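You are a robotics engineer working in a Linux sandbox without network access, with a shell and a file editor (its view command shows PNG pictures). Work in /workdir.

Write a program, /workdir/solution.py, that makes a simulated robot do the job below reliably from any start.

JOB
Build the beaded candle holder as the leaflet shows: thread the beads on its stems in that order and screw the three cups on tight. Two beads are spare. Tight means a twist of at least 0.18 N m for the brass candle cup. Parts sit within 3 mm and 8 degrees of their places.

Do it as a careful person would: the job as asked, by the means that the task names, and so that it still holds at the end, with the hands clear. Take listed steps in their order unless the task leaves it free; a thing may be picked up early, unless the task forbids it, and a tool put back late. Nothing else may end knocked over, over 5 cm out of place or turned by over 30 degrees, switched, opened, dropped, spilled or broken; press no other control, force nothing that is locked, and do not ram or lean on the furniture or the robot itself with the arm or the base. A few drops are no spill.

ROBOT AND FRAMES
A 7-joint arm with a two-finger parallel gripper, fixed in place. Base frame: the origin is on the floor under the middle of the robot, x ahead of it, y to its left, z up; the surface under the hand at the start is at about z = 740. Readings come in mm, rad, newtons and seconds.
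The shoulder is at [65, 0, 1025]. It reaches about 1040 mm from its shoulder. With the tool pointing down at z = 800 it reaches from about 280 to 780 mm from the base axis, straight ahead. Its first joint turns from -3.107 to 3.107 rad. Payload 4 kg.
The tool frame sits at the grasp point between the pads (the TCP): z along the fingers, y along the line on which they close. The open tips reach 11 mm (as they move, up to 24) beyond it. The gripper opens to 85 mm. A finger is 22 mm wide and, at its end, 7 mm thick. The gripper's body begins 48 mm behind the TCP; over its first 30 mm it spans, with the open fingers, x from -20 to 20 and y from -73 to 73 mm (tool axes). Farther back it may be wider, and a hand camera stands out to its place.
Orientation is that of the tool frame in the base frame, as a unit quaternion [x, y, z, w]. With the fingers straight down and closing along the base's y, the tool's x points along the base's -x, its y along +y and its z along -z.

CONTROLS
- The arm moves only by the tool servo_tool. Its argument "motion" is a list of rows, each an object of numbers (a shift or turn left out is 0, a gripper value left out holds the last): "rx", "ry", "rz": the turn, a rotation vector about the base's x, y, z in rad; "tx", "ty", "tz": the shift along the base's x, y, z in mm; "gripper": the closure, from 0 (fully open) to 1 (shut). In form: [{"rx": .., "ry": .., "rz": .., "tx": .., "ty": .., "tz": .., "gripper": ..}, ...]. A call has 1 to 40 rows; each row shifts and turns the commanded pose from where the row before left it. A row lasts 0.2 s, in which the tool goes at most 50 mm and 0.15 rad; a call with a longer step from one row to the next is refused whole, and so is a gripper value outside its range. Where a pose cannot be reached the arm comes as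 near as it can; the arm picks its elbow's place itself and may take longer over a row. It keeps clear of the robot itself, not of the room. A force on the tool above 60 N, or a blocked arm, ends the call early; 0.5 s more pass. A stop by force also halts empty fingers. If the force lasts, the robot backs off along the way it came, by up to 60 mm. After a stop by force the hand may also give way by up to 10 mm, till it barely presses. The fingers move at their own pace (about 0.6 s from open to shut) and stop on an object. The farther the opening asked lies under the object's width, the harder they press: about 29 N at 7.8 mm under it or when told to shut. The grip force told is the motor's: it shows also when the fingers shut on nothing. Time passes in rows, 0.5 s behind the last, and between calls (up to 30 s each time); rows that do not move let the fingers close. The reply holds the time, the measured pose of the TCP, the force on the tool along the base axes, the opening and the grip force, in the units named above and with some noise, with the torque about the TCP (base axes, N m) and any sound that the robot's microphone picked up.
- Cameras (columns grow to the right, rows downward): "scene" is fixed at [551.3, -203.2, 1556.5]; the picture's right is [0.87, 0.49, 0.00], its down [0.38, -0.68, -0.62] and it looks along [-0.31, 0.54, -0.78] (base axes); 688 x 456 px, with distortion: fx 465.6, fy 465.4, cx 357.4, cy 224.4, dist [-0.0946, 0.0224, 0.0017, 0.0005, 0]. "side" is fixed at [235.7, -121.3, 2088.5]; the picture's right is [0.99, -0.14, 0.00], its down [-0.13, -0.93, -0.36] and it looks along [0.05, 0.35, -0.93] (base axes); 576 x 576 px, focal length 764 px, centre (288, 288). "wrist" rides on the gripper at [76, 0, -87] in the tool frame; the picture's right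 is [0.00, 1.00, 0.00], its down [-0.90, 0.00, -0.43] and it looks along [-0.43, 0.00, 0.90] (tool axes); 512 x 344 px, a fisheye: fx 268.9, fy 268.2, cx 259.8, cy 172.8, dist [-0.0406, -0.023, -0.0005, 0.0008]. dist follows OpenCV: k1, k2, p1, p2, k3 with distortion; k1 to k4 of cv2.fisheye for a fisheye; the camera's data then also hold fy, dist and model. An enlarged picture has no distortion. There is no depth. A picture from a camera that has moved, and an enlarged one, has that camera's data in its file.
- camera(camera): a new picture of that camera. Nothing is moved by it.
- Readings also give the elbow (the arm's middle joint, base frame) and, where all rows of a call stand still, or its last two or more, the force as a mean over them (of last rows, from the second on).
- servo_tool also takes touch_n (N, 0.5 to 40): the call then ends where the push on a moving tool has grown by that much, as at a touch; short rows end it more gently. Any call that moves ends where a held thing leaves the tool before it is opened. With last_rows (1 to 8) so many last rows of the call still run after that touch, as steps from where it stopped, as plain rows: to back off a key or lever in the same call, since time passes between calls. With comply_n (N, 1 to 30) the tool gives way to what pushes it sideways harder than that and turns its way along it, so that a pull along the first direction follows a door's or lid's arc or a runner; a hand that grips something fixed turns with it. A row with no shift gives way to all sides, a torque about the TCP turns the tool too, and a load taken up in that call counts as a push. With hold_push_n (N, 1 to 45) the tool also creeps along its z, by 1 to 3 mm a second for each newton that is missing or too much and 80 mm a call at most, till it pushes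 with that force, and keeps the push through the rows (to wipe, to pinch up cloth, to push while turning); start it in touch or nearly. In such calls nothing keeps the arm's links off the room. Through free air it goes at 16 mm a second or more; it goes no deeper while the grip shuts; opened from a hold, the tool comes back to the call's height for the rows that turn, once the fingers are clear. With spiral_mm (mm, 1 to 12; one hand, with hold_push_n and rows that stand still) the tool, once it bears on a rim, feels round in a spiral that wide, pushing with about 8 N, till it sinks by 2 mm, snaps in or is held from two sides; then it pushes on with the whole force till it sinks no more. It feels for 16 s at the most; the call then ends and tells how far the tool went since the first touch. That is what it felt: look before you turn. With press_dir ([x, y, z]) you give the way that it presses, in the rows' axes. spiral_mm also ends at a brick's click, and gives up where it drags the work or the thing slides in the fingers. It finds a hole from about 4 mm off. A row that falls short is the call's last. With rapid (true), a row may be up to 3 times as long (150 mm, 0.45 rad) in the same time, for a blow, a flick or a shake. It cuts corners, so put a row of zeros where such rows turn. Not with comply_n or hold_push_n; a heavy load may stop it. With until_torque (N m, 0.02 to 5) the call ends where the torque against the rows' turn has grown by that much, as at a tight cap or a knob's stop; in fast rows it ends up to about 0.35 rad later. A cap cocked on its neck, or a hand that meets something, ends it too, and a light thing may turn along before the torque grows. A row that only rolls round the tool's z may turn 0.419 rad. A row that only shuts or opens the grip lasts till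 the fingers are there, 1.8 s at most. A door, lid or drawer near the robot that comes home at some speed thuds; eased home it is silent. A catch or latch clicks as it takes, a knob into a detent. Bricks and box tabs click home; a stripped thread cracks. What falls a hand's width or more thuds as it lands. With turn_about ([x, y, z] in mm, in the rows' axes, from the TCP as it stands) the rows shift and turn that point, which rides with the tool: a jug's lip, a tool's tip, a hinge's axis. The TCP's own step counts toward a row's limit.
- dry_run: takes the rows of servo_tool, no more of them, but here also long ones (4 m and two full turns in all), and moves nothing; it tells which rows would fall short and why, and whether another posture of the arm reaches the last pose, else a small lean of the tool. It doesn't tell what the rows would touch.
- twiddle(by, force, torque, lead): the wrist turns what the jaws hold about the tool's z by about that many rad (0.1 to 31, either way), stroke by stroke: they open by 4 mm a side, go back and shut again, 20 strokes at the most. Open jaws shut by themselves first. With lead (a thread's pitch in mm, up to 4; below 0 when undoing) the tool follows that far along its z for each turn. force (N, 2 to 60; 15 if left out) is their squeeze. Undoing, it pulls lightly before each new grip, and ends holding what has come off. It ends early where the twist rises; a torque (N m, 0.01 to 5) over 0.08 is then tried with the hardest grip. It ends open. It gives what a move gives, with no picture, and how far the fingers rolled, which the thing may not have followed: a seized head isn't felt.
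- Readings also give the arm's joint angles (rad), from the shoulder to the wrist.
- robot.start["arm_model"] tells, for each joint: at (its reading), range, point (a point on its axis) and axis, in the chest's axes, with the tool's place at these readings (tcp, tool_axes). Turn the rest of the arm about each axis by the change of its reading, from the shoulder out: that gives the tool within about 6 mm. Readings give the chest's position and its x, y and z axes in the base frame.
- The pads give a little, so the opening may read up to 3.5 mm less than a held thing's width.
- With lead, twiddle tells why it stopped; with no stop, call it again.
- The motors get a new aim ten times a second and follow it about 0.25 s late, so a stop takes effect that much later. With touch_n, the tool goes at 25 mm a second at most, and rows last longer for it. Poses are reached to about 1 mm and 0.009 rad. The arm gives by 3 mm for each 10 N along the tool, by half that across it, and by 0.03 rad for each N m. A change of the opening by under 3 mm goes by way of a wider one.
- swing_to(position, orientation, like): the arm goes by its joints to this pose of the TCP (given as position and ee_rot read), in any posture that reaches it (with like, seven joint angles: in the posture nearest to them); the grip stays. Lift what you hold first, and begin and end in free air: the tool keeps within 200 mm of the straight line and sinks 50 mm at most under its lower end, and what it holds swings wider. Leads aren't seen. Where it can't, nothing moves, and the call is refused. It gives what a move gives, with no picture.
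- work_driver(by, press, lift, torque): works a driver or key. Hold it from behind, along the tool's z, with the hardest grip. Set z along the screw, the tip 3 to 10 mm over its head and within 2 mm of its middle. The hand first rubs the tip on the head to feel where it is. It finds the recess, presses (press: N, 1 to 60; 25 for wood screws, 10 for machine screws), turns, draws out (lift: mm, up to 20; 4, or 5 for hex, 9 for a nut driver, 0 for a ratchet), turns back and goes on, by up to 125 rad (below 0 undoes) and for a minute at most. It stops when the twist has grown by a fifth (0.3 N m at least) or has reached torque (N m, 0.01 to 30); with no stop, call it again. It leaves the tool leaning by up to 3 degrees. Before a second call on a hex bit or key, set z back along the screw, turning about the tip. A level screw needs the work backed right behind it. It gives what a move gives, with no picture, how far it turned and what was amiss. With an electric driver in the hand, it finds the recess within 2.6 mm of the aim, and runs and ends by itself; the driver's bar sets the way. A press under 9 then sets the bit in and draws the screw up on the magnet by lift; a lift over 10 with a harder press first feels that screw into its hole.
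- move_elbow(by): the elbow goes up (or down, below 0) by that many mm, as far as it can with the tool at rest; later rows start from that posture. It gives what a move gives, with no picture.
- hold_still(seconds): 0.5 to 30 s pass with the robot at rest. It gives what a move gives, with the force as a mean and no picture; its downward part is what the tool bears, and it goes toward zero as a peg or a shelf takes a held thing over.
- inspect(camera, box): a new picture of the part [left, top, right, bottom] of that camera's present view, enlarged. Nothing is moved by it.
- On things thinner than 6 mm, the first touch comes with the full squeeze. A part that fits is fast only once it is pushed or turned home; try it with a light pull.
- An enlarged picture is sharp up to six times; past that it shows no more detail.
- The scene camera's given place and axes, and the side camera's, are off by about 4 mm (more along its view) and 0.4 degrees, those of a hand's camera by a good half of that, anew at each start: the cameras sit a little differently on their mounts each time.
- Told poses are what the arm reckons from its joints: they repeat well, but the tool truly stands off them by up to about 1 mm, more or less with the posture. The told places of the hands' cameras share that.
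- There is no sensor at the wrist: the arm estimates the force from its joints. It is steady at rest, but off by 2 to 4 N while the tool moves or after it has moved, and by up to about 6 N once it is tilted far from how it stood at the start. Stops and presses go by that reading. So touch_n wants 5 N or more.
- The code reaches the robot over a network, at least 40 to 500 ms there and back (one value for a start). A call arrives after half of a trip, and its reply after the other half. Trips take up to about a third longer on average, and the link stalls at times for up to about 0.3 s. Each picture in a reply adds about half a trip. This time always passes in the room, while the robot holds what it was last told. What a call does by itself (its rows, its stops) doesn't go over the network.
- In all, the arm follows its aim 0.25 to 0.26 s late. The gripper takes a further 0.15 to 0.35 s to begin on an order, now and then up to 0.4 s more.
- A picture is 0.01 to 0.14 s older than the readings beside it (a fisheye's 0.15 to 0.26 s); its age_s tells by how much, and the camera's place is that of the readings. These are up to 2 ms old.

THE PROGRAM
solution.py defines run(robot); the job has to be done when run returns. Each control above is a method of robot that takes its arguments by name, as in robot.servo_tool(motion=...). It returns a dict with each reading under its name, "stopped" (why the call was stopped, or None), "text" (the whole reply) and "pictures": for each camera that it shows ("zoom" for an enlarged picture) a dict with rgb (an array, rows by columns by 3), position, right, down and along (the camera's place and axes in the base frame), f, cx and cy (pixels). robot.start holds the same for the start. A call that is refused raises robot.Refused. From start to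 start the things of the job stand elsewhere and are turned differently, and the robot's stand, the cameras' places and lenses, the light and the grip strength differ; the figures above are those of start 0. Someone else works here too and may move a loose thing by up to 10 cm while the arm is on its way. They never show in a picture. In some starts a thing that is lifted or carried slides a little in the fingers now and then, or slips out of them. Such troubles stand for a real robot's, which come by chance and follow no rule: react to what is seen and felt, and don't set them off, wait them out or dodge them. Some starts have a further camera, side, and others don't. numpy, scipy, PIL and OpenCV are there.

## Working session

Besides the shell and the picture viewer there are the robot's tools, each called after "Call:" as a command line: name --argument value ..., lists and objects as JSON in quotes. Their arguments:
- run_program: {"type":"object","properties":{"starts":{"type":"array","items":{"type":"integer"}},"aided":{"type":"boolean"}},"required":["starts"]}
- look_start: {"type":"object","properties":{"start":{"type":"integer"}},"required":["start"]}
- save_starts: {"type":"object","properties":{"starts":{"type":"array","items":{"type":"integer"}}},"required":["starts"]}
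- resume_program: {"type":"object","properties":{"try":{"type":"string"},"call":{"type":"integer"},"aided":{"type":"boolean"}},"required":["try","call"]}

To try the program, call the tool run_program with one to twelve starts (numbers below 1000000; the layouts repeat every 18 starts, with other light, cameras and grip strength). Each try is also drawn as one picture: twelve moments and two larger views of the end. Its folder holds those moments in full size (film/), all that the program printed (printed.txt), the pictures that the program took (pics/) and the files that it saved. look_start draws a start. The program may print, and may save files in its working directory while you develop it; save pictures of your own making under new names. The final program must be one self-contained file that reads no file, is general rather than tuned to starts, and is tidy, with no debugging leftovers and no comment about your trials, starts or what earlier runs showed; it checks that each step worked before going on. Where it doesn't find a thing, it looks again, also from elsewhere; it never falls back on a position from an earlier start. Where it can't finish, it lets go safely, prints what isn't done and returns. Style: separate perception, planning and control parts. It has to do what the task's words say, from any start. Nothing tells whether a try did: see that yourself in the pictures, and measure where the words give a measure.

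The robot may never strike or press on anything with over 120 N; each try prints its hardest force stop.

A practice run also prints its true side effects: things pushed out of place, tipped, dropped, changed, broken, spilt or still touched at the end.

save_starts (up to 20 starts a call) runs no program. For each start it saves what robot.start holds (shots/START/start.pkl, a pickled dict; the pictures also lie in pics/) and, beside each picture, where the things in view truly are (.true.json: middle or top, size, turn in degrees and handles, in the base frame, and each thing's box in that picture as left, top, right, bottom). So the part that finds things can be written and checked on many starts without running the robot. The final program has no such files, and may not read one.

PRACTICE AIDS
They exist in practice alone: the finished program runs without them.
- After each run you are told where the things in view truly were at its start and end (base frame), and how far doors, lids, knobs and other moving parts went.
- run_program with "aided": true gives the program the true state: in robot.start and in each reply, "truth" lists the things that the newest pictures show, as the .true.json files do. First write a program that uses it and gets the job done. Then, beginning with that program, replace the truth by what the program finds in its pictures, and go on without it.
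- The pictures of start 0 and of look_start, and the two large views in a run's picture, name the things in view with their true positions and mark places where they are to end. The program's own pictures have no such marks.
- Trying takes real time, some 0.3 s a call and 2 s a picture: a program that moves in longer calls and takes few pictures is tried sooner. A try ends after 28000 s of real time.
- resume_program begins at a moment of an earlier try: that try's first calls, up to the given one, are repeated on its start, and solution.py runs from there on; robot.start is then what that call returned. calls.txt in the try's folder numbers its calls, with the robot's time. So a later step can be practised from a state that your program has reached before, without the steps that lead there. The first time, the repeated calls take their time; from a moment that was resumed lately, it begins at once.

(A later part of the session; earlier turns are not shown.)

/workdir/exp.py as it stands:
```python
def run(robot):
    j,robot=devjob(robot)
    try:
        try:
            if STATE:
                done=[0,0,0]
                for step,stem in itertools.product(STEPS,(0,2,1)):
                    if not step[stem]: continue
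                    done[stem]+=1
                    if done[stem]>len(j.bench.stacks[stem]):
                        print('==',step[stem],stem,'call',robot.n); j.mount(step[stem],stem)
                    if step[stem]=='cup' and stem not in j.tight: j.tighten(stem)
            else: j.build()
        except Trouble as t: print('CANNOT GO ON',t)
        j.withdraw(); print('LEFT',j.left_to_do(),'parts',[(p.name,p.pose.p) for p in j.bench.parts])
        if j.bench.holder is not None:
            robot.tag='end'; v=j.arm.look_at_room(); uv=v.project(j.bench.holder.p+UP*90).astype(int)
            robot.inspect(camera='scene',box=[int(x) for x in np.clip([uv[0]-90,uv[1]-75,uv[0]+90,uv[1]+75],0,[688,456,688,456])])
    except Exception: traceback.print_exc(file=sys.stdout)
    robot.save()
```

```bash
cd /workdir && wc -l src/* && cat build.sh && cat src/10_geometry* src/20_kit* src/25_hand*
```

```text
    80 src/10_geometry.py
   227 src/20_kit.py
    61 src/25_hand.py
   248 src/30_view.py
   130 src/35_fixtures.py
   274 src/40_parts.py
    56 src/50_arm_model.py
   282 src/55_planner.py
   185 src/70_control.py
   513 src/80_job.py
  2056 total
#!/bin/sh
# ./build.sh exp.py  -> dev build ;  ./build.sh -> final
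cd /workdir; if [ -n "$1" ]; then cat src/*.py devrec.py "$@" > solution.py; else cat src/*.py | grep -v "^ *print('" > solution.py; fi
python3 -c "import solution" && wc -l solution.py
"""Build the beaded candle holder: thread sixteen beads on three stems and screw on three cups.

Lengths are in mm, angles in rad, forces in N; places are in the robot's base frame.
The file has five parts: the kit, perception, planning, control and the job itself.
"""
import contextlib
import itertools
from dataclasses import dataclass, field

import cv2
import numpy as np
from scipy import ndimage
from scipy.optimize import least_squares, minimize
from scipy.spatial.transform import Rotation

UP = np.array([0.0, 0.0, 1.0])
deg = np.radians


def unit(v):
    v = np.asarray(v, float)
    return v / (np.linalg.norm(v, axis=-1, keepdims=True) + 1e-12)


def wrap(angle):
    return (angle + np.pi) % (2 * np.pi) - np.pi


def heading(azimuth):
    return np.array([np.cos(azimuth), np.sin(azimuth), 0.0])


def azimuth_of(v):
    return float(np.arctan2(v[1], v[0]))


def turn(rotvec):
    return Rotation.from_rotvec(rotvec).as_matrix()


def angle_between(a, b):
    return float(np.arccos(np.clip(unit(a) @ unit(b), -1, 1)))


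def swing(a, b):
    """The smallest rotation that takes direction a to direction b."""
    normal = np.cross(a, b)
    if np.linalg.norm(normal) < 1e-9:
        normal = np.cross(a, [0.6, 0.8, 0.0])
    return turn(unit(normal) * angle_between(a, b))


def flat_distance(a, b):
    return float(np.hypot(a[0] - b[0], a[1] - b[1]))


@dataclass
class Pose:
    """A place p and axes R (as columns)."""
    p: np.ndarray
    R: np.ndarray = field(default_factory=lambda: np.eye(3))

    @property
    def axis(self):
        return self.R[:, 2]

    def to_world(self, points):
        return np.asarray(points) @ self.R.T + self.p

    def to_local(self, points):
        return (np.asarray(points) - self.p) @ self.R

    def __matmul__(self, other):
        return Pose(self.to_world(other.p), self.R @ other.R)

    def inverse(self):
        return Pose(-self.R.T @ self.p, self.R.T)

    def shifted(self, by):
        return Pose(self.p + by, self.R)


# ======================================================================================
# The kit
# ======================================================================================

BORE = 2.5


class Shape:
    """A turned solid about its own z axis.

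    The profile lists (radius, height, mark) from the bottom round the outside to the top.
    The mark tells how that ring shows in a picture: not by itself (SMOOTH), as an edge
    (CREASE) or as the edge of a dark hole (HOLE).
    """
    SMOOTH, CREASE, HOLE = 0, 1, 2

    def __init__(self, profile, sides=40, hollow=False):
        self.profile = np.array(profile, float)
        self.sides, self.hollow, self.faceted = sides, hollow, sides < 12
        r, z, mark = self.profile.T
        self.radius, self.low, self.high = r.max(), z.min(), z.max()
        self.height = self.high - self.low
        angles = (np.arange(sides) + 0.5) * 2 * np.pi / sides
        grid = np.stack([np.outer(r, np.cos(angles)), np.outer(r, np.sin(angles)), np.outer(z, np.ones(sides))], -1)
        self.corners = grid.reshape(-1, 3)
        onward = np.roll(grid, -1, 1)
        normals = unit(np.cross(onward[:-1] - grid[:-1] + onward[1:] - grid[1:], grid[1:] - grid[:-1]))
        rings = [(grid[i], onward[i], normals[i - 1], normals[i], mark[i]) for i in range(1, len(r) - 1)]
        ribs = [(grid[i], grid[i + 1], np.roll(normals[i], 1, 0), normals[i],
                 self.CREASE if self.faceted and r[i] != r[i + 1] and z[i] != z[i + 1] and min(r[i:i + 2]) > 4
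                 else self.SMOOTH) for i in range(len(r) - 1)]
        rows = []
        for start, end, left, right, kind in rings + ribs:
            pieces = max(1, round(np.linalg.norm(end[0] - start[0]) / 1.5))
            for share in (np.arange(pieces) + 0.5) / pieces:
                rows.append(np.column_stack([start + share * (end - start), unit(end - start), left, right,
                                             np.full(sides, kind),
                                             np.linalg.norm(end - start, axis=1) / pieces]))
        rows = np.vstack(rows)
        self.points, self.tangents, self.left, self.right = np.split(rows[:, :12], 4, axis=1)
        self.marks, self.lengths = rows[:, 12], rows[:, 13]
        self.section = np.zeros((int(self.height * 5) + 3, int(self.radius * 5) + 3), np.uint8)
        outline = np.vstack([[0, z[0]], self.profile[:, :2], [0, z[-1]]]) - [0, self.low]
        cv2.fillPoly(self.section, [np.round(outline * 5 + [0, 1]).astype(np.int32)], 1)
        self.section = cv2.erode(self.section, np.ones((3, 3), np.uint8))

    def contains(self, points):
        row = np.clip(np.round((points[..., 2] - self.low) * 5 + 1), 0, self.section.shape[0] - 1)
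        col = np.clip(np.round(np.hypot(points[..., 0], points[..., 1]) * 5), 0, self.section.shape[1] - 1)
        return self.section[row.astype(int), col.astype(int)] > 0

    def reach(self, pose, direction):
        """How far the solid extends from its middle in a direction."""
        return float((self.corners @ (pose.R.T @ direction)).max())


def bead(side, sides=40):
    """A bead from the upper half of its side, listed from the waist to the top face."""
    top = side[-1][1]
    upper = side + [(BORE + 1, top, Shape.CREASE), (BORE, top - 1, Shape.HOLE), (BORE, top - 3, Shape.SMOOTH)]
    lower = [(r, -z, mark) for r, z, mark in reversed(upper) if z > 0]
    return Shape(lower + upper, sides)


def bulge(waist, face, top, mark):
    """A side that runs in a circular arc from the waist to the edge of the top face."""
    arc = ((waist - face) ** 2 + top ** 2) / (2 * (waist - face))
    angles = np.linspace(0, np.arcsin(min(1.0, top / arc)), 7)[:-1]
    return [(waist - arc * (1 - np.cos(a)), arc * np.sin(a), Shape.SMOOTH) for a in angles] + [(face, top, mark)]


@dataclass(frozen=True)
class Kind:
    """A sort of part. Along its axis, the pads take it at `hold` and the finger tips stay above `floor`."""
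    shape: Shape
    width: float
    hold: float
    floor: float

    @property
    def ball(self):
        return float(np.linalg.norm(self.shape.corners, axis=1).max())


SOFT, EDGE = Shape.SMOOTH, Shape.CREASE
KINDS = {
    "orange": Kind(bead([(13.37, 4.0, EDGE), (6.94, 11.5, EDGE)], sides=8), 27.0, 0.0, -11.5),
    "white": Kind(bead([(14.86, 3.5, EDGE), (13.35, 5.0, EDGE)]), 30.0, 1.5, -5.0),
    "blue": Kind(bead(bulge(13.2, 7.0, 11.5, SOFT)), 27.0, 0.0, -11.5),
    "teal": Kind(bead(bulge(14.72, 10.4, 8.0, EDGE)), 30.0, 0.0, -8.0),
    "red": Kind(bead(bulge(11.31, 8.8, 14.0, EDGE)), 23.0, 0.0, -14.0),
    "black": Kind(bead([(12.88, 8.5, EDGE), (11.4, 10.0, EDGE)]), 26.0, 0.0, -10.0),
    "green": Kind(bead(bulge(13.2, 7.0, 11.5, SOFT)), 27.0, 0.0, -11.5),
    "pink": Kind(bead(bulge(14.72, 10.4, 8.0, EDGE)), 30.0, 0.0, -8.0),
    "cup": Kind(Shape([(2.5, -17, SOFT), (2.5, -19, SOFT), (11.65, -19, SOFT), (11.65, -17, SOFT), (7.4, -9, SOFT),
                       (7.4, -8, SOFT), (22.85, -4.2, EDGE), (22.85, -3.0, EDGE), (13.3, -5.6, EDGE), (13.3, 17, SOFT),
                       (14.45, 19, EDGE), (11.8, 19, EDGE), (11.0, -5, SOFT), (0.01, -5, SOFT)], hollow=True),
                28.0, 17.0, -2.0),
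}
CUP_NUT = Kind(KINDS["cup"].shape, 23.3, -18.0, -7.0)
STEM_TIP = Shape([(2, -20, SOFT), (2, -12.1, EDGE), (2, -1.05, EDGE), (1, 0, EDGE), (0.01, 0, SOFT)], sides=24)

# The leaflet's steps: what goes on the left, middle and right stem. The green and the pink bead are spare.
STEPS = [("orange", "black", "orange"),
         ("white", "white", "white"),
         ("blue", "red", "blue"),
         ("teal", "teal", "teal"),
         ("red", "orange", "red"),
         (None, "blue", None),
         ("cup", "cup", "cup")]

# Colours as logarithms of red over green and of green over blue. Hues are angles about grey in that plane:
# the middle and half width in degrees, then the least saturation. The brass cups have the orange beads' hue.
GREY, WOOD = np.array([0.04, 0.08]), np.array([0.17, 0.37])
HUES = {"red": (20, 22, 0.4), "orange": (70, 16, 0.47), "green": (138, 22, 0.25), "teal": (183, 20, 0.25),
        "blue": (256, 25, 0.2), "pink": (-18, 20, 0.15)}

TABLE, MAT = 740.0, 5.0
WORK_AREA = (610.0, 290.0)
FOOT = (240.0, 75.0, 20.0)
STEM_PITCH, STEM_HEIGHTS, COLLAR_HEIGHT = 85.0, (140.0, 160.0, 140.0), 30.0
THREAD_PITCH, THREAD_TURN, CUP_LEAD_IN, TIGHT = 0.7, 25.0, 8.0, 0.18
BOARD, BOARD_LEAN = (420.0, 297.0), deg(30)
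BOARD_PANEL = (9.0, 192.0, 16.0, 70.0)


@dataclass(eq=False)
class Part:
    """A loose or held part; `detail` is the resolution, in pixels per mm, at which it was seen."""
    name: str
    pose: Pose
    detail: float = 0.0
    votes: dict = field(default_factory=dict)
    failures: int = 0

    @property
    def kind(self):
        return KINDS[self.name]


def grid(xs, ys, height=0.0):
    x, y = np.meshgrid(xs, ys)
    return np.stack([x, y, np.full(x.shape, height)], -1)


def balls_at(points, radius):
    points = np.reshape(points, (-1, 3))
    return np.column_stack([points, np.full(len(points), radius)])


class Bench:
    """What is known to stand on the table.

    The holder's frame lies on the table, with x along the row of stems and y away from the robot.
    """

    def __init__(self):
        self.level = TABLE
        self.holder = self.board = None
        self.tips = []
        self.stacks = ([], [], [])
        self.parts = []
        self.spots = {}
        self.grey = GREY

    def set_holder(self, pose):
        self.holder = Pose(np.r_[pose.p[:2], self.level], pose.R)
        self.tips = [self.holder.to_world([(i - 1) * STEM_PITCH, 0, height]) for i, height in enumerate(STEM_HEIGHTS)]

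    def stack_top(self, stem, count=None):
        filled = sum(KINDS[name].shape.height for name in self.stacks[stem][:count])
        return self.tips[stem][2] - STEM_HEIGHTS[stem] + COLLAR_HEIGHT + filled

    def seat(self, stem, index=-1):
        """The place of one part of a stack; of the last one, unless another is named."""
        height = KINDS[self.stacks[stem][index]].shape.height
        return Pose(np.r_[self.tips[stem][:2], self.stack_top(stem, index) + height / 2])

    def top_part(self, stem):
        """The shape and place of the last part of a stack, as a list that is empty for a bare stem."""
        return [(KINDS[name].shape, self.seat(stem)) for name in self.stacks[stem][-1:]]

    def on_foot(self, points, margin=0.0):
        return (np.abs(self.holder.to_local(points)[..., :2]) < np.array(FOOT[:2]) / 2 + margin).all(-1)

    def note_spots(self, points):
        """Remember bare points of the table that lie among the parts, and so not near its edge."""
        corners = [part.pose.p[:2] for part in self.parts] + [tip[:2] for tip in self.tips]
        hull = cv2.convexHull(np.array(corners, np.float32))
        for point in points:
            if cv2.pointPolygonTest(hull, point[:2].tolist(), True) > 20:
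                self.spots[tuple(point[:2] // 30)] = point

    def in_work_area(self, points):
        return (np.abs(self.holder.to_local(points)[..., :2]) < WORK_AREA).all(-1)

    def behind_board(self, eye, points):
        """Whether each point lies behind the leaflet's board, or is hidden by it from the eye."""
        start, ends = self.board.to_local(eye), self.board.to_local(points) - [0, 0, 6]
        crossing = start + (ends - start) * (start[2] / (start[2] - ends[..., 2:] + 1e-9))
        hidden = (np.abs(crossing[..., 0]) < BOARD[0] / 2 + 8) & (crossing[..., 1] < BOARD[1] + 8)
        return (ends[..., 2] < 0) & (hidden | (np.abs(ends[..., 0]) < BOARD[0] / 2 + 8))

    def stem_balls(self, stem):
        tip = self.tips[stem]
        top = self.stack_top(stem, 0)
        balls = [balls_at([tip - UP * down for down in np.arange(1, tip[2] - top, 5)], 3.0),
                 balls_at(np.r_[tip[:2], top - 10], 13.0)]
        balls += [balls_at(self.seat(stem, i).p, KINDS[name].ball + 1) for i, name in enumerate(self.stacks[stem])]
        return np.vstack(balls)

    def board_balls(self):
        if self.board is None:
            return np.zeros((0, 4))
        face = grid(np.linspace(-1, 1, 18) * (BOARD[0] / 2 - 8), np.linspace(8, BOARD[1] - 8, 13), -9.0)
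        return balls_at(self.board.to_world(face), 20.0)

    def balls(self, without=None):
        """Everything that stands on the table, as balls (x, y, z, radius)."""
        if self.holder is None:
            return np.zeros((0, 4))
        foot = grid(np.linspace(-1, 1, 25) * (FOOT[0] / 2 - 5), np.linspace(-1, 1, 8) * (FOOT[1] / 2 - 5), FOOT[2] - 6)
        loose = [balls_at(part.pose.p, part.kind.ball + 1.5) for part in self.parts if part is not without]
        return np.vstack([balls_at(self.holder.to_world(foot), 8.0), self.board_balls(), *loose,
                          *map(self.stem_balls, range(3))])


class Hand:
    """The gripper, its camera and the wrist as boxes in the tool frame."""

    def __init__(self, pose, opening):
        self.pose = pose
        half, tip = opening / 2, self.tip(opening)
        finger = [(11, half, half + 7.5, tip - 38, tip),
                  (11, half, half + 13, tip - 38, tip - 17),
                  (13.5, half + 4, half + 22, tip - 46, tip - 29),
                  (19.5, half - 3, min(half + 36, 73), tip - 62, tip - 40),
                  (19.5, 7, min(half + 56, 73), -95, tip - 58)]
        boxes = [(-x, x, *sorted((side * y0, side * y1)), z0, z1) for x, y0, y1, z0, z1 in finger for side in (-1, 1)]
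        self.fingers = len(boxes)
        boxes += [(-20, 20, -40, 40, -80, -48),
                  (-39, 39, -43, 43, -140, -78),
                  (-47, 47, -47, 47, -360, -135),
                  (-58, -30, -22, 22, -138, -80),
                  (62, 104, -16, 16, -122, -79),
                  (30, 98, -47, 47, -195, -115)]
        boxes = np.array(boxes, float).reshape(-1, 3, 2)
        self.lows, self.highs = boxes[..., 0], boxes[..., 1]

    @staticmethod
    def tip(opening):
        """How far the finger tips reach beyond the TCP."""
        return 24.0 - 57.0 + np.sqrt(57.0 ** 2 - (opening / 2 - 6.2) ** 2)

    def hides(self, eye, points, margin=0.7):
        """Whether a finger lies between the eye and each point."""
        start, ray = self.pose.to_local(eye), (points - eye) @ self.pose.R + 1e-9
        hidden = np.zeros(points.shape[:-1], bool)
        for low, high in zip(self.lows[:self.fingers + 1] - margin, self.highs[:self.fingers + 1] + margin):
            a, b = (low - start) / ray, (high - start) / ray
            enter, leave = np.minimum(a, b).max(-1), np.maximum(a, b).min(-1)
            hidden |= (enter < leave) & (enter < 1) & (leave > 0)
        return hidden

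    def distances(self, points):
        """Distance from each point to the hand."""
        local = self.pose.to_local(points)[:, None]
        return np.linalg.norm(np.maximum(np.maximum(self.lows - local, local - self.highs), 0), axis=-1).min(1)

    def wireframes(self, margin):
        """Points on and in each box that the hand camera can see."""
        shares = np.array(list(itertools.product(np.linspace(0, 1, 4), repeat=3)))
        return [self.pose.to_world(low - margin + shares * (high - low + 2 * margin))
                for low, high in zip(self.lows[:self.fingers + 2], self.highs[:self.fingers + 2])]

    def bottoms(self):
        """Height of the lowest corner of each box."""
        rise = self.pose.R[2]
        return self.pose.p[2] + np.minimum(self.lows * rise, self.highs * rise).sum(1)


def tool_axes(azimuth, tilt=0.0):
    """Fingers down with the camera toward `azimuth`; a positive tilt leans the tips that way too."""
    z = heading(azimuth) * np.sin(tilt) - UP * np.cos(tilt)
    x = heading(azimuth) * np.cos(tilt) + UP * np.sin(tilt)
    return np.column_stack([x, np.cross(z, x), z])
```

```bash
cd /workdir && cat src/30_view* src/35_fixtures*
```

```text
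# ======================================================================================
# Perception
# ======================================================================================

class View:
    """A picture with its camera. For the hand camera, `hand` holds the boxes that hide things."""

    def __init__(self, picture, correction=None, hand=None):
        self.rgb = np.asarray(picture["rgb"])
        self.size = np.array(self.rgb.shape[1::-1])
        axes = np.column_stack([picture["right"], picture["down"], picture["along"]])
        self.told = Pose(np.array(picture["position"], float), Rotation.from_matrix(axes).as_matrix())
        self.camera = self.told if correction is None else self.told @ correction
        self.focal = np.array([picture["f"], picture.get("fy", picture["f"])], float)
        self.centre = np.array([picture["cx"], picture["cy"]], float) - 0.5
        self.model, self.dist = picture.get("model"), picture.get("dist")
        self.hand = hand
        self._slopes, self._layers = {}, {}

    def project(self, points, camera=None):
        q = (camera or self.camera).to_local(points)
        if self.model == "fisheye":
            off = np.hypot(q[..., 0], q[..., 1]) + 1e-9
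            t, k = np.arctan2(off, q[..., 2]), self.dist
            t = np.minimum(t, 1.5)
            bent = t * (1 + k[0] * t ** 2 + k[1] * t ** 4 + k[2] * t ** 6 + k[3] * t ** 8)
            xy = q[..., :2] * (bent / off)[..., None]
        else:
            xy = q[..., :2] / np.maximum(q[..., 2:], 1e-3)
            if self.model == "radial":
                r2 = np.minimum((xy ** 2).sum(-1, keepdims=True), 2.0)
                xy = xy * (1 + self.dist[0] * r2 + self.dist[1] * r2 ** 2)
        return xy * self.focal + self.centre

    def ray(self, uv):
        """The line of sight through a pixel."""
        target = (np.asarray(uv, float) - self.centre) / self.focal
        xy = target.copy()
        for _ in range(12):
            off = np.linalg.norm(xy) + 1e-9
            local = np.r_[xy / off * np.sin(off), np.cos(off)] if self.model == "fisheye" else np.r_[xy, 1]
            ray = self.camera.R @ local
            xy += target - (self.project(self.camera.p + 100 * ray) - self.centre) / self.focal
        return unit(ray)

    def inside(self, uv, margin=1):
        ok = ((uv >= margin) & (uv <= self.size - 1 - margin)).all(-1)
        if self.model == "fisheye":
            ok &= np.linalg.norm((uv - self.centre) / self.focal, axis=-1) < 0.9
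        return ok

    def unhidden(self, points, margin=0.7):
        if self.hand is None:
            return np.ones(points.shape[:-1], bool)
        return ~self.hand.hides(self.camera.p, points, margin)

    def scale(self, point):
        """Pixels per mm at a point."""
        depth = self.camera.to_local(point)
        return self.focal[0] / max(1.0, np.linalg.norm(depth) if self.model == "fisheye" else depth[2])

    def slopes(self, blur):
        """Relative gradients along u and along v of the brightness and of two colour differences."""
        if blur not in self._slopes:
            rgb = self.rgb.astype(np.float32)
            fine, level = cv2.GaussianBlur(rgb, (0, 0), blur), cv2.GaussianBlur(rgb, (0, 0), 4 * blur) + 14
            mix = np.array([[1 / 3, 1 / 3, 1 / 3], [1, -1, 0], [0, 1, -1]], np.float32)
            self._slopes[blur] = [cv2.transform(cv2.Sobel(fine, cv2.CV_32F, *d, scale=blur / 8) / level, mix)
                                  for d in ((1, 0), (0, 1))]
        return self._slopes[blur]

    def edge_layers(self, shrink):
        """Edge strength from 0 to 1 across eight directions, in a reduced picture."""
        if shrink not in self._layers:
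            along_u, along_v = (cv2.resize(g, None, fx=shrink, fy=shrink, interpolation=cv2.INTER_AREA)
                                for g in self.slopes(1.2 if shrink > 0.4 else 2.4))
            across = np.array([np.linalg.norm(along_u * np.cos(a) + along_v * np.sin(a), axis=-1)
                               for a in np.arange(8) * np.pi / 8], np.float32)
            strength = across.max(0) + 1e-6
            layers = (across / strength) ** 6 * strength ** 2 / (strength ** 2 + 0.025 ** 2)
            self._layers[shrink] = np.array([cv2.GaussianBlur(layer, (0, 0), 0.8) for layer in layers])
        return self._layers[shrink]


def sample(image, uv):
    """Bilinear samples of an image with up to four channels."""
    flat = np.asarray(uv, np.float32).reshape(-1, 2)
    pad = -len(flat) % 512
    grid = np.vstack([flat, np.zeros((pad, 2), np.float32)]).reshape(-1, 512, 2)
    out = cv2.remap(image, grid, None, cv2.INTER_LINEAR, borderMode=cv2.BORDER_REPLICATE)
    return out.reshape(len(flat) + pad, -1)[:len(flat)].reshape(uv.shape[:-1] + image.shape[2:])


class Outline:
    """The edges that a shape at a pose shows in a view."""

    def __init__(self, view, shape, pose, covers=()):
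        eye = pose.to_local(view.camera.p)
        sight = unit(eye - shape.points)
        left, right = (sight * shape.left).sum(1), (sight * shape.right).sum(1)
        rim = left * right < 0
        keep = np.flatnonzero(rim | ((shape.marks > 0) & (np.maximum(left, right) > 0.08)))
        steps = np.arange(0.7, 2 * shape.radius, 0.7) if shape.hollow else np.array([0.7, 1.4, 2.1, 3, 4, 5, 7])
        keep = keep[~shape.contains(shape.points[keep, None] + sight[keep, None] * steps[:, None]).any(1)]
        self.whole = shape.lengths[keep].sum()
        world = pose.to_world(shape.points[keep])
        seen = view.inside(view.project(world), 3) & view.unhidden(world)
        for other, place in covers:
            ray = world[:, None] + unit(view.camera.p - world)[:, None] * np.arange(1.0, 70, 1.5)[:, None]
            seen &= ~other.contains(place.to_local(ray)).any(1)
        keep, world = keep[seen], world[seen]
        self.share = shape.lengths[keep].sum() / (self.whole + 1e-9)
        self.local = shape.points[keep]
        self.uv = view.project(world)
        along = view.project(world + 0.1 * shape.tangents[keep] @ pose.R.T) - self.uv
        self.normals = unit(along[:, ::-1] * [1, -1])
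        self.hole = shape.marks[keep] == Shape.HOLE
        self.end_on = abs(unit(eye)[2]) > np.cos(deg(27))
        outward = self.uv - view.project(pose.to_world(self.local * [0, 0, 1]))
        self.normals *= np.where((self.normals * outward).sum(1) < 0, -1, 1)[:, None]
        self.rim = rim[keep] & (np.hypot(*self.local.T[:2]) > (0 if shape.hollow else 4))
        shown = shape.lengths[keep] * np.minimum(1, np.linalg.norm(along, axis=1) * 10 / view.scale(pose.p))
        self.weights = shown * np.where(self.hole, 2.5, np.where(self.rim, 1.0, 0.5))

    def response(self, view, uv, blur):
        """How strongly the picture changes across each edge; uv has shape (edges, samples, 2).

        A hole is dark, unless it is seen end on and lets the light through.
        """
        along_u, along_v = view.slopes(blur)
        across = sample(along_u, uv) * self.normals[:, None, :1] + sample(along_v, uv) * self.normals[:, None, 1:]
        dark_inside = self.hole[:, None] & (not self.end_on)
        return np.where(dark_inside, np.maximum(across[..., 0], 0), np.linalg.norm(across, axis=-1))

    def nearest_edges(self, view, span, blur):
        """For each edge point: the offset along its normal to the best picture edge, and its strength."""
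        offsets = np.linspace(-span, span, 2 * int(min(2 * span / blur, 20)) + 1)
        response = self.response(view, self.uv[:, None] + self.normals[:, None] * offsets[:, None], blur)
        inner = response[:, 1:-1]
        peaks = np.where((inner >= response[:, :-2]) & (inner > response[:, 2:]), inner, 0)
        best = (np.sqrt(peaks) * np.exp(-0.5 * (offsets[1:-1] / (0.7 * span)) ** 2)).argmax(1)
        rows = np.arange(len(best))
        before, at, after = (response[rows, best + k] for k in range(3))
        fine = np.clip((before - after) / (2 * np.minimum(before - 2 * at + after, -1e-9)), -0.5, 0.5)
        return offsets[best + 1] + fine * (offsets[1] - offsets[0]), peaks[rows, best]


@dataclass
class Fit:
    """A fitted pose; support is the share of the shape's edges that the picture shows where expected."""
    pose: Pose
    support: float = 0.0
    share: float = 0.0
    hole: float = 0.0

    @property
    def merit(self):
        return self.support + 0.15 * self.hole + 0.3 * min(self.share, 0.8)


def nudged(pose, step):
    return Pose(pose.p + step[:3], pose.R @ turn(step[3:]))


def refine(views, shape, pose, slack=(20, 20, 20, 1, 1), spans=(1.6, 1.0, 0.6, 0.35), covers=(), anchor=None):
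    """Draw a pose onto the picture edges.

    slack holds the expected error of the anchor (the first pose, if left out): three
    lengths along the base axes, then tilt and spin.
    """
    anchor = anchor or pose
    stiffness = 1 / np.r_[slack[:4], slack[3], slack[4] if shape.faceted else 1e-3]
    for span in np.repeat(spans, 2):
        jacobians, misses, weights = [], [], []
        for view in views:
            outline = Outline(view, shape, pose, covers)
            if len(outline.uv) < 8:
                continue
            scale = view.scale(pose.p)
            pixels = max(span * scale, 2.5)
            offset, strength = outline.nearest_edges(view, pixels, 1.2 if pixels < 9 else 2.4)
            moves = [view.project(nudged(pose, step).to_world(outline.local)) - outline.uv for step in np.eye(6) * 1e-3]
            jacobians.append(np.column_stack([(m * outline.normals).sum(1) for m in moves]) * 1e3 / scale)
            misses.append(offset / scale)
            weights.append(outline.weights * strength / (strength + 0.03))
        if not misses:
            return Fit(pose)
        J, miss, weight = np.vstack(jacobians), np.concatenate(misses), np.concatenate(weights)
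        tilted = Rotation.from_matrix(pose.R.T @ swing(anchor.axis, pose.axis) @ pose.R)
        drift = np.r_[pose.p - anchor.p, tilted.as_rotvec()]
        step = np.zeros(6)
        for width in span * np.array([1.0, 0.5, 0.3, 0.2]):
            w = weight / (1 + ((miss - J @ step) / width) ** 2) ** 2 / span ** 2
            step = np.linalg.solve(J.T @ (J * w[:, None]) + np.diag(stiffness ** 2),
                                   J.T @ (w * miss) - stiffness ** 2 * drift)
        pose = nudged(pose, step)
    return judge(views, shape, pose, covers)


def judge(views, shape, pose, covers=()):
    hits, weights, holes, shares = [], [], [], []
    for view in views:
        outline = Outline(view, shape, pose, covers)
        shares.append(outline.share)
        if len(outline.uv) < 8:
            continue
        tolerance = max(0.15 * view.scale(pose.p), 1.0)
        offset, strength = outline.nearest_edges(view, 3 * tolerance, 1.2)
        hits.append(np.exp(-0.5 * (offset / tolerance) ** 2) * strength ** 2 / (strength ** 2 + 0.025 ** 2))
        weights.append(outline.weights)
        holes.append(outline.hole)
    if not hits:
        return Fit(pose)
    hit, weight, hole = np.concatenate(hits), np.concatenate(weights), np.concatenate(holes)
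    return Fit(pose, float(hit @ weight / weight.sum()), float(np.mean(shares)),
               float(hit[hole].mean()) if hole.sum() > 8 else 0.0)


def scan(view, shape, guesses, within, covers=(), rise=None):
    """Slide each guessed pose up to `within` mm across the picture. Returns (score, pose) pairs, best first.

    The poses slide in the plane across `rise`, or across the line of sight if that is left out.
    """
    middle = np.mean([guess.p for guess in guesses], axis=0)
    shrink = min(1.0, 2.0 / view.scale(middle))
    layers = view.edge_layers(round(shrink, 2))
    shrink, span = layers.shape[2] / view.size[0], int(within * view.scale(middle) * shrink) + 1
    layers = np.pad(layers, ((0, 0), (span, span), (span, span)))
    away = np.hypot(*np.mgrid[-span:span + 1, -span:span + 1]) / span
    results = []
    for guess in guesses:
        outline = Outline(view, shape, guess, covers)
        if len(outline.uv) < 8:
            continue
        cells = np.round((outline.uv + 0.5) * shrink - 0.5).astype(int)
        ways = np.round(np.arctan2(*outline.normals.T[::-1]) / np.pi * len(layers)).astype(int) % len(layers)
        total = np.zeros(away.shape, np.float32)
        for (u, v), way, weight in zip(cells, ways, outline.weights / outline.weights.sum()):
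            total += np.float32(weight) * layers[way, v:v + 2 * span + 1, u:u + 2 * span + 1]
        total *= 1 - 0.1 * away ** 2
        v, u = np.unravel_index(total.argmax(), total.shape)
        ray = view.ray(view.project(guess.p) + np.array([u - span, v - span]) / shrink)
        normal = ray if rise is None else rise
        place = view.camera.p + ray * ((guess.p - view.camera.p) @ normal) / (ray @ normal)
        results.append((float(total[v, u]), Pose(place, guess.R)))
    return sorted(results, key=lambda result: -result[0])


def log_colours(view, points):
    """Logarithms of red, green and blue at the points, and whether the picture holds each point."""
    uv = view.project(points)
    shown = view.inside(uv) & ((points - view.camera.p) @ view.camera.axis > 20)
    return np.log(sample(view.rgb, uv).astype(np.float32) + 10), shown


def blocked(view, points, balls=()):
    """Whether the hand or one of the balls covers each point in the picture."""
    mask = np.zeros(view.rgb.shape[:2], np.uint8)
    for frame in view.hand.wireframes(2.5) if view.hand else ():
        cv2.fillConvexPoly(mask, cv2.convexHull(np.clip(view.project(frame), -4000, 4000).astype(np.int32)), 255)
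    for *centre, radius in balls:
        if (centre - view.camera.p) @ view.camera.axis > radius:
            at = np.clip(view.project(np.array(centre)), -4000, 4000).astype(int)
            cv2.circle(mask, tuple(at.tolist()), int(radius * view.scale(centre) + 1.5), 255, -1)
    return sample(mask, view.project(points)) > 0


def holder_candidates(view, centre, span, step):
    """Where the view shows a dark slab with three brass collars on wood: (score, pose) pairs, best first."""
    offsets = np.arange(-span, span + 1, step)
    cells = grid(centre[0] + offsets, centre[1] + offsets, TABLE + FOOT[2] - 3)
    colours, shown = log_colours(view, cells)
    shown &= ~blocked(view, cells)
    if not shown.any():
        return []
    light = colours[..., :2].mean(-1)
    dark = (np.clip((np.percentile(light[shown], 80) - light - 0.45) / 0.4, 0, 1) * shown).astype(np.float32)
    warm = (np.clip((colours[..., 0] - colours[..., 2] - 0.15) / 0.15, 0, 1) * shown * (1 - dark)).astype(np.float32)
    patch = grid(*[np.arange(-(165 // step), 165 // step + 1) * step] * 2)
    angles = np.arange(0, np.pi, deg(step))
    scores = []
    for angle in angles:
        along, across, _ = np.abs(np.moveaxis(patch @ turn(angle * UP), -1, 0))
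        beyond = np.maximum(along - FOOT[0] / 2, across - FOOT[1] / 2)
        collar = np.hypot(np.minimum(along, np.abs(along - STEM_PITCH)), across)
        top, around, brass = (mask.astype(np.float32) / mask.sum() for mask in
                              ((beyond < -1) & (collar > 13), (beyond > 3) & (beyond < 24), collar < 9))
        scores.append(0.7 * cv2.filter2D(dark, -1, top - 0.8 * around) + 0.15 * cv2.filter2D(warm, -1, around + brass))
    scores = np.array(scores)
    best, candidates = scores.max(0), []
    for _ in range(3):
        at = np.unravel_index(best.argmax(), best.shape)
        axes = turn(angles[scores[:, at[0], at[1]].argmax()] * UP)
        if axes[:, 1] @ cells[at] < 0:
            axes = turn(np.pi * UP) @ axes
        candidates.append((float(best[at]), Pose(cells[at], axes)))
        best = np.where(np.linalg.norm(cells - cells[at], axis=-1) < 120, -1, best)
    return candidates


def find_board(views, holder):
    """The leaflet's board behind the holder, and how well its white sheet and dark panel match (up to 1).

    Its frame lies at the middle of the lower edge, with y up the sheet and z toward the reader.
    """
    def pose(q):
        return holder @ Pose(np.array([q[0], q[1], 6.0]), turn(deg(q[2]) * UP) @ turn([np.pi / 2 - BOARD_LEAN, 0, 0]))

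    def matcher(step):
        across, upward = np.arange(-45, BOARD[0] + 45, step) - BOARD[0] / 2, np.arange(-40, BOARD[1] + 40, step)
        cells = grid(across, upward).reshape(-1, 3)
        x, y, _ = cells.T
        left, right, low, high = BOARD_PANEL
        sheet = (np.abs(x) < BOARD[0] / 2) & (y > 0) & (y < BOARD[1])
        model = np.where((x > left) & (x < right) & (y > low) & (y < high), -1.5, np.where(sheet, 1.0, 0.0))

        def match(q):
            total = count = 0.0
            for view in views:
                colours, shown = log_colours(view, pose(q).to_world(cells))
                if shown.sum() > 30:
                    a, b = colours[shown, 2] - colours[shown, 2].mean(), model[shown] - model[shown].mean()
                    total += shown.sum() * (a @ b) / (np.linalg.norm(a) * np.linalg.norm(b) + 1e-6)
                    count += shown.sum()
            return total / max(count, len(cells))
        return match

    guess = np.array(max(itertools.product(range(-300, 301, 30), range(90, 331, 20), (-20, -10, 0, 10, 20)),
                         key=matcher(22.0)), float)
    match = matcher(5.0)
    options = dict(initial_simplex=np.vstack([guess, guess + np.diag([15, 10, 5])]), xatol=0.3, fatol=1e-3)
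    best = minimize(lambda q: -match(q), guess, method="Nelder-Mead", options=options)
    return pose(best.x), -best.fun


def fit_tip(view, guess, within, covers=(), slack=20.0):
    """A stem's tip near a guess whose height is trusted."""
    starts = [Pose(guess + 0.6 * within * offset) for offset in [0, *map(heading, np.arange(6) * np.pi / 3)]]
    poses = [pose for _, pose in scan(view, STEM_TIP, starts, within / 2, covers, UP)[:4]]
    return max((refine([view], STEM_TIP, pose, (slack, slack, 0.05, 0.002, 1), (1.0, 0.6, 0.35), covers, Pose(guess))
                for pose in poses), key=lambda fit: fit.support, default=Fit(Pose(guess)))


def calibrate(sightings, height, least):
    """The hand camera's error of mounting and the place of a point at about that height, from (view, point) pairs.

    Sightings that disagree are left out. Returns None unless at least so many remain.
    """
    def misses(q):
        correction, rows = Pose(q[:3], turn(q[3:6])), []
        for view, fitted in sightings:
            expected, seen = (view.told @ correction).to_local(q[6:]), view.camera.to_local(fitted)
            rows.append((expected[:2] - seen[:2] / seen[2] * expected[2]) / 0.25)
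        return np.r_[np.ravel(rows), q[:3] / [2.0, 2.0, 3.0], q[3:6] / 0.004, (q[8] - height) / 0.25]

    while len(sightings) >= least:
        start = np.r_[np.zeros(6), np.median([fitted for _, fitted in sightings], axis=0)]
        q = least_squares(misses, start, loss="soft_l1", f_scale=1.5, x_scale="jac").x
        errors = np.linalg.norm(misses(q)[:2 * len(sightings)].reshape(-1, 2), axis=1)
        print('   agreeing',errors,q[:3])
        if errors.max() < 3.5:
            return (Pose(q[:3], turn(q[3:6])), q[6:]) if np.linalg.norm(q[:3]) < 12 else None
        sightings = [sighting for sighting, error in zip(sightings, errors) if error < errors.max()]
    return None


def holder_pose(tips):
    """The holder's pose from the tips of two or three stems, given by their numbers; None if they don't fit it."""
    if len(tips) < 2:
        return None
    along = heading(azimuth_of(tips[max(tips)] - tips[min(tips)]))
    middles = [tip - along * (stem - 1) * STEM_PITCH for stem, tip in tips.items()]
    middle = np.mean(middles, axis=0)
    if max(flat_distance(middle, other) for other in middles) > 2:
        return None
    return Pose(middle, turn(azimuth_of(along) * UP))
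```

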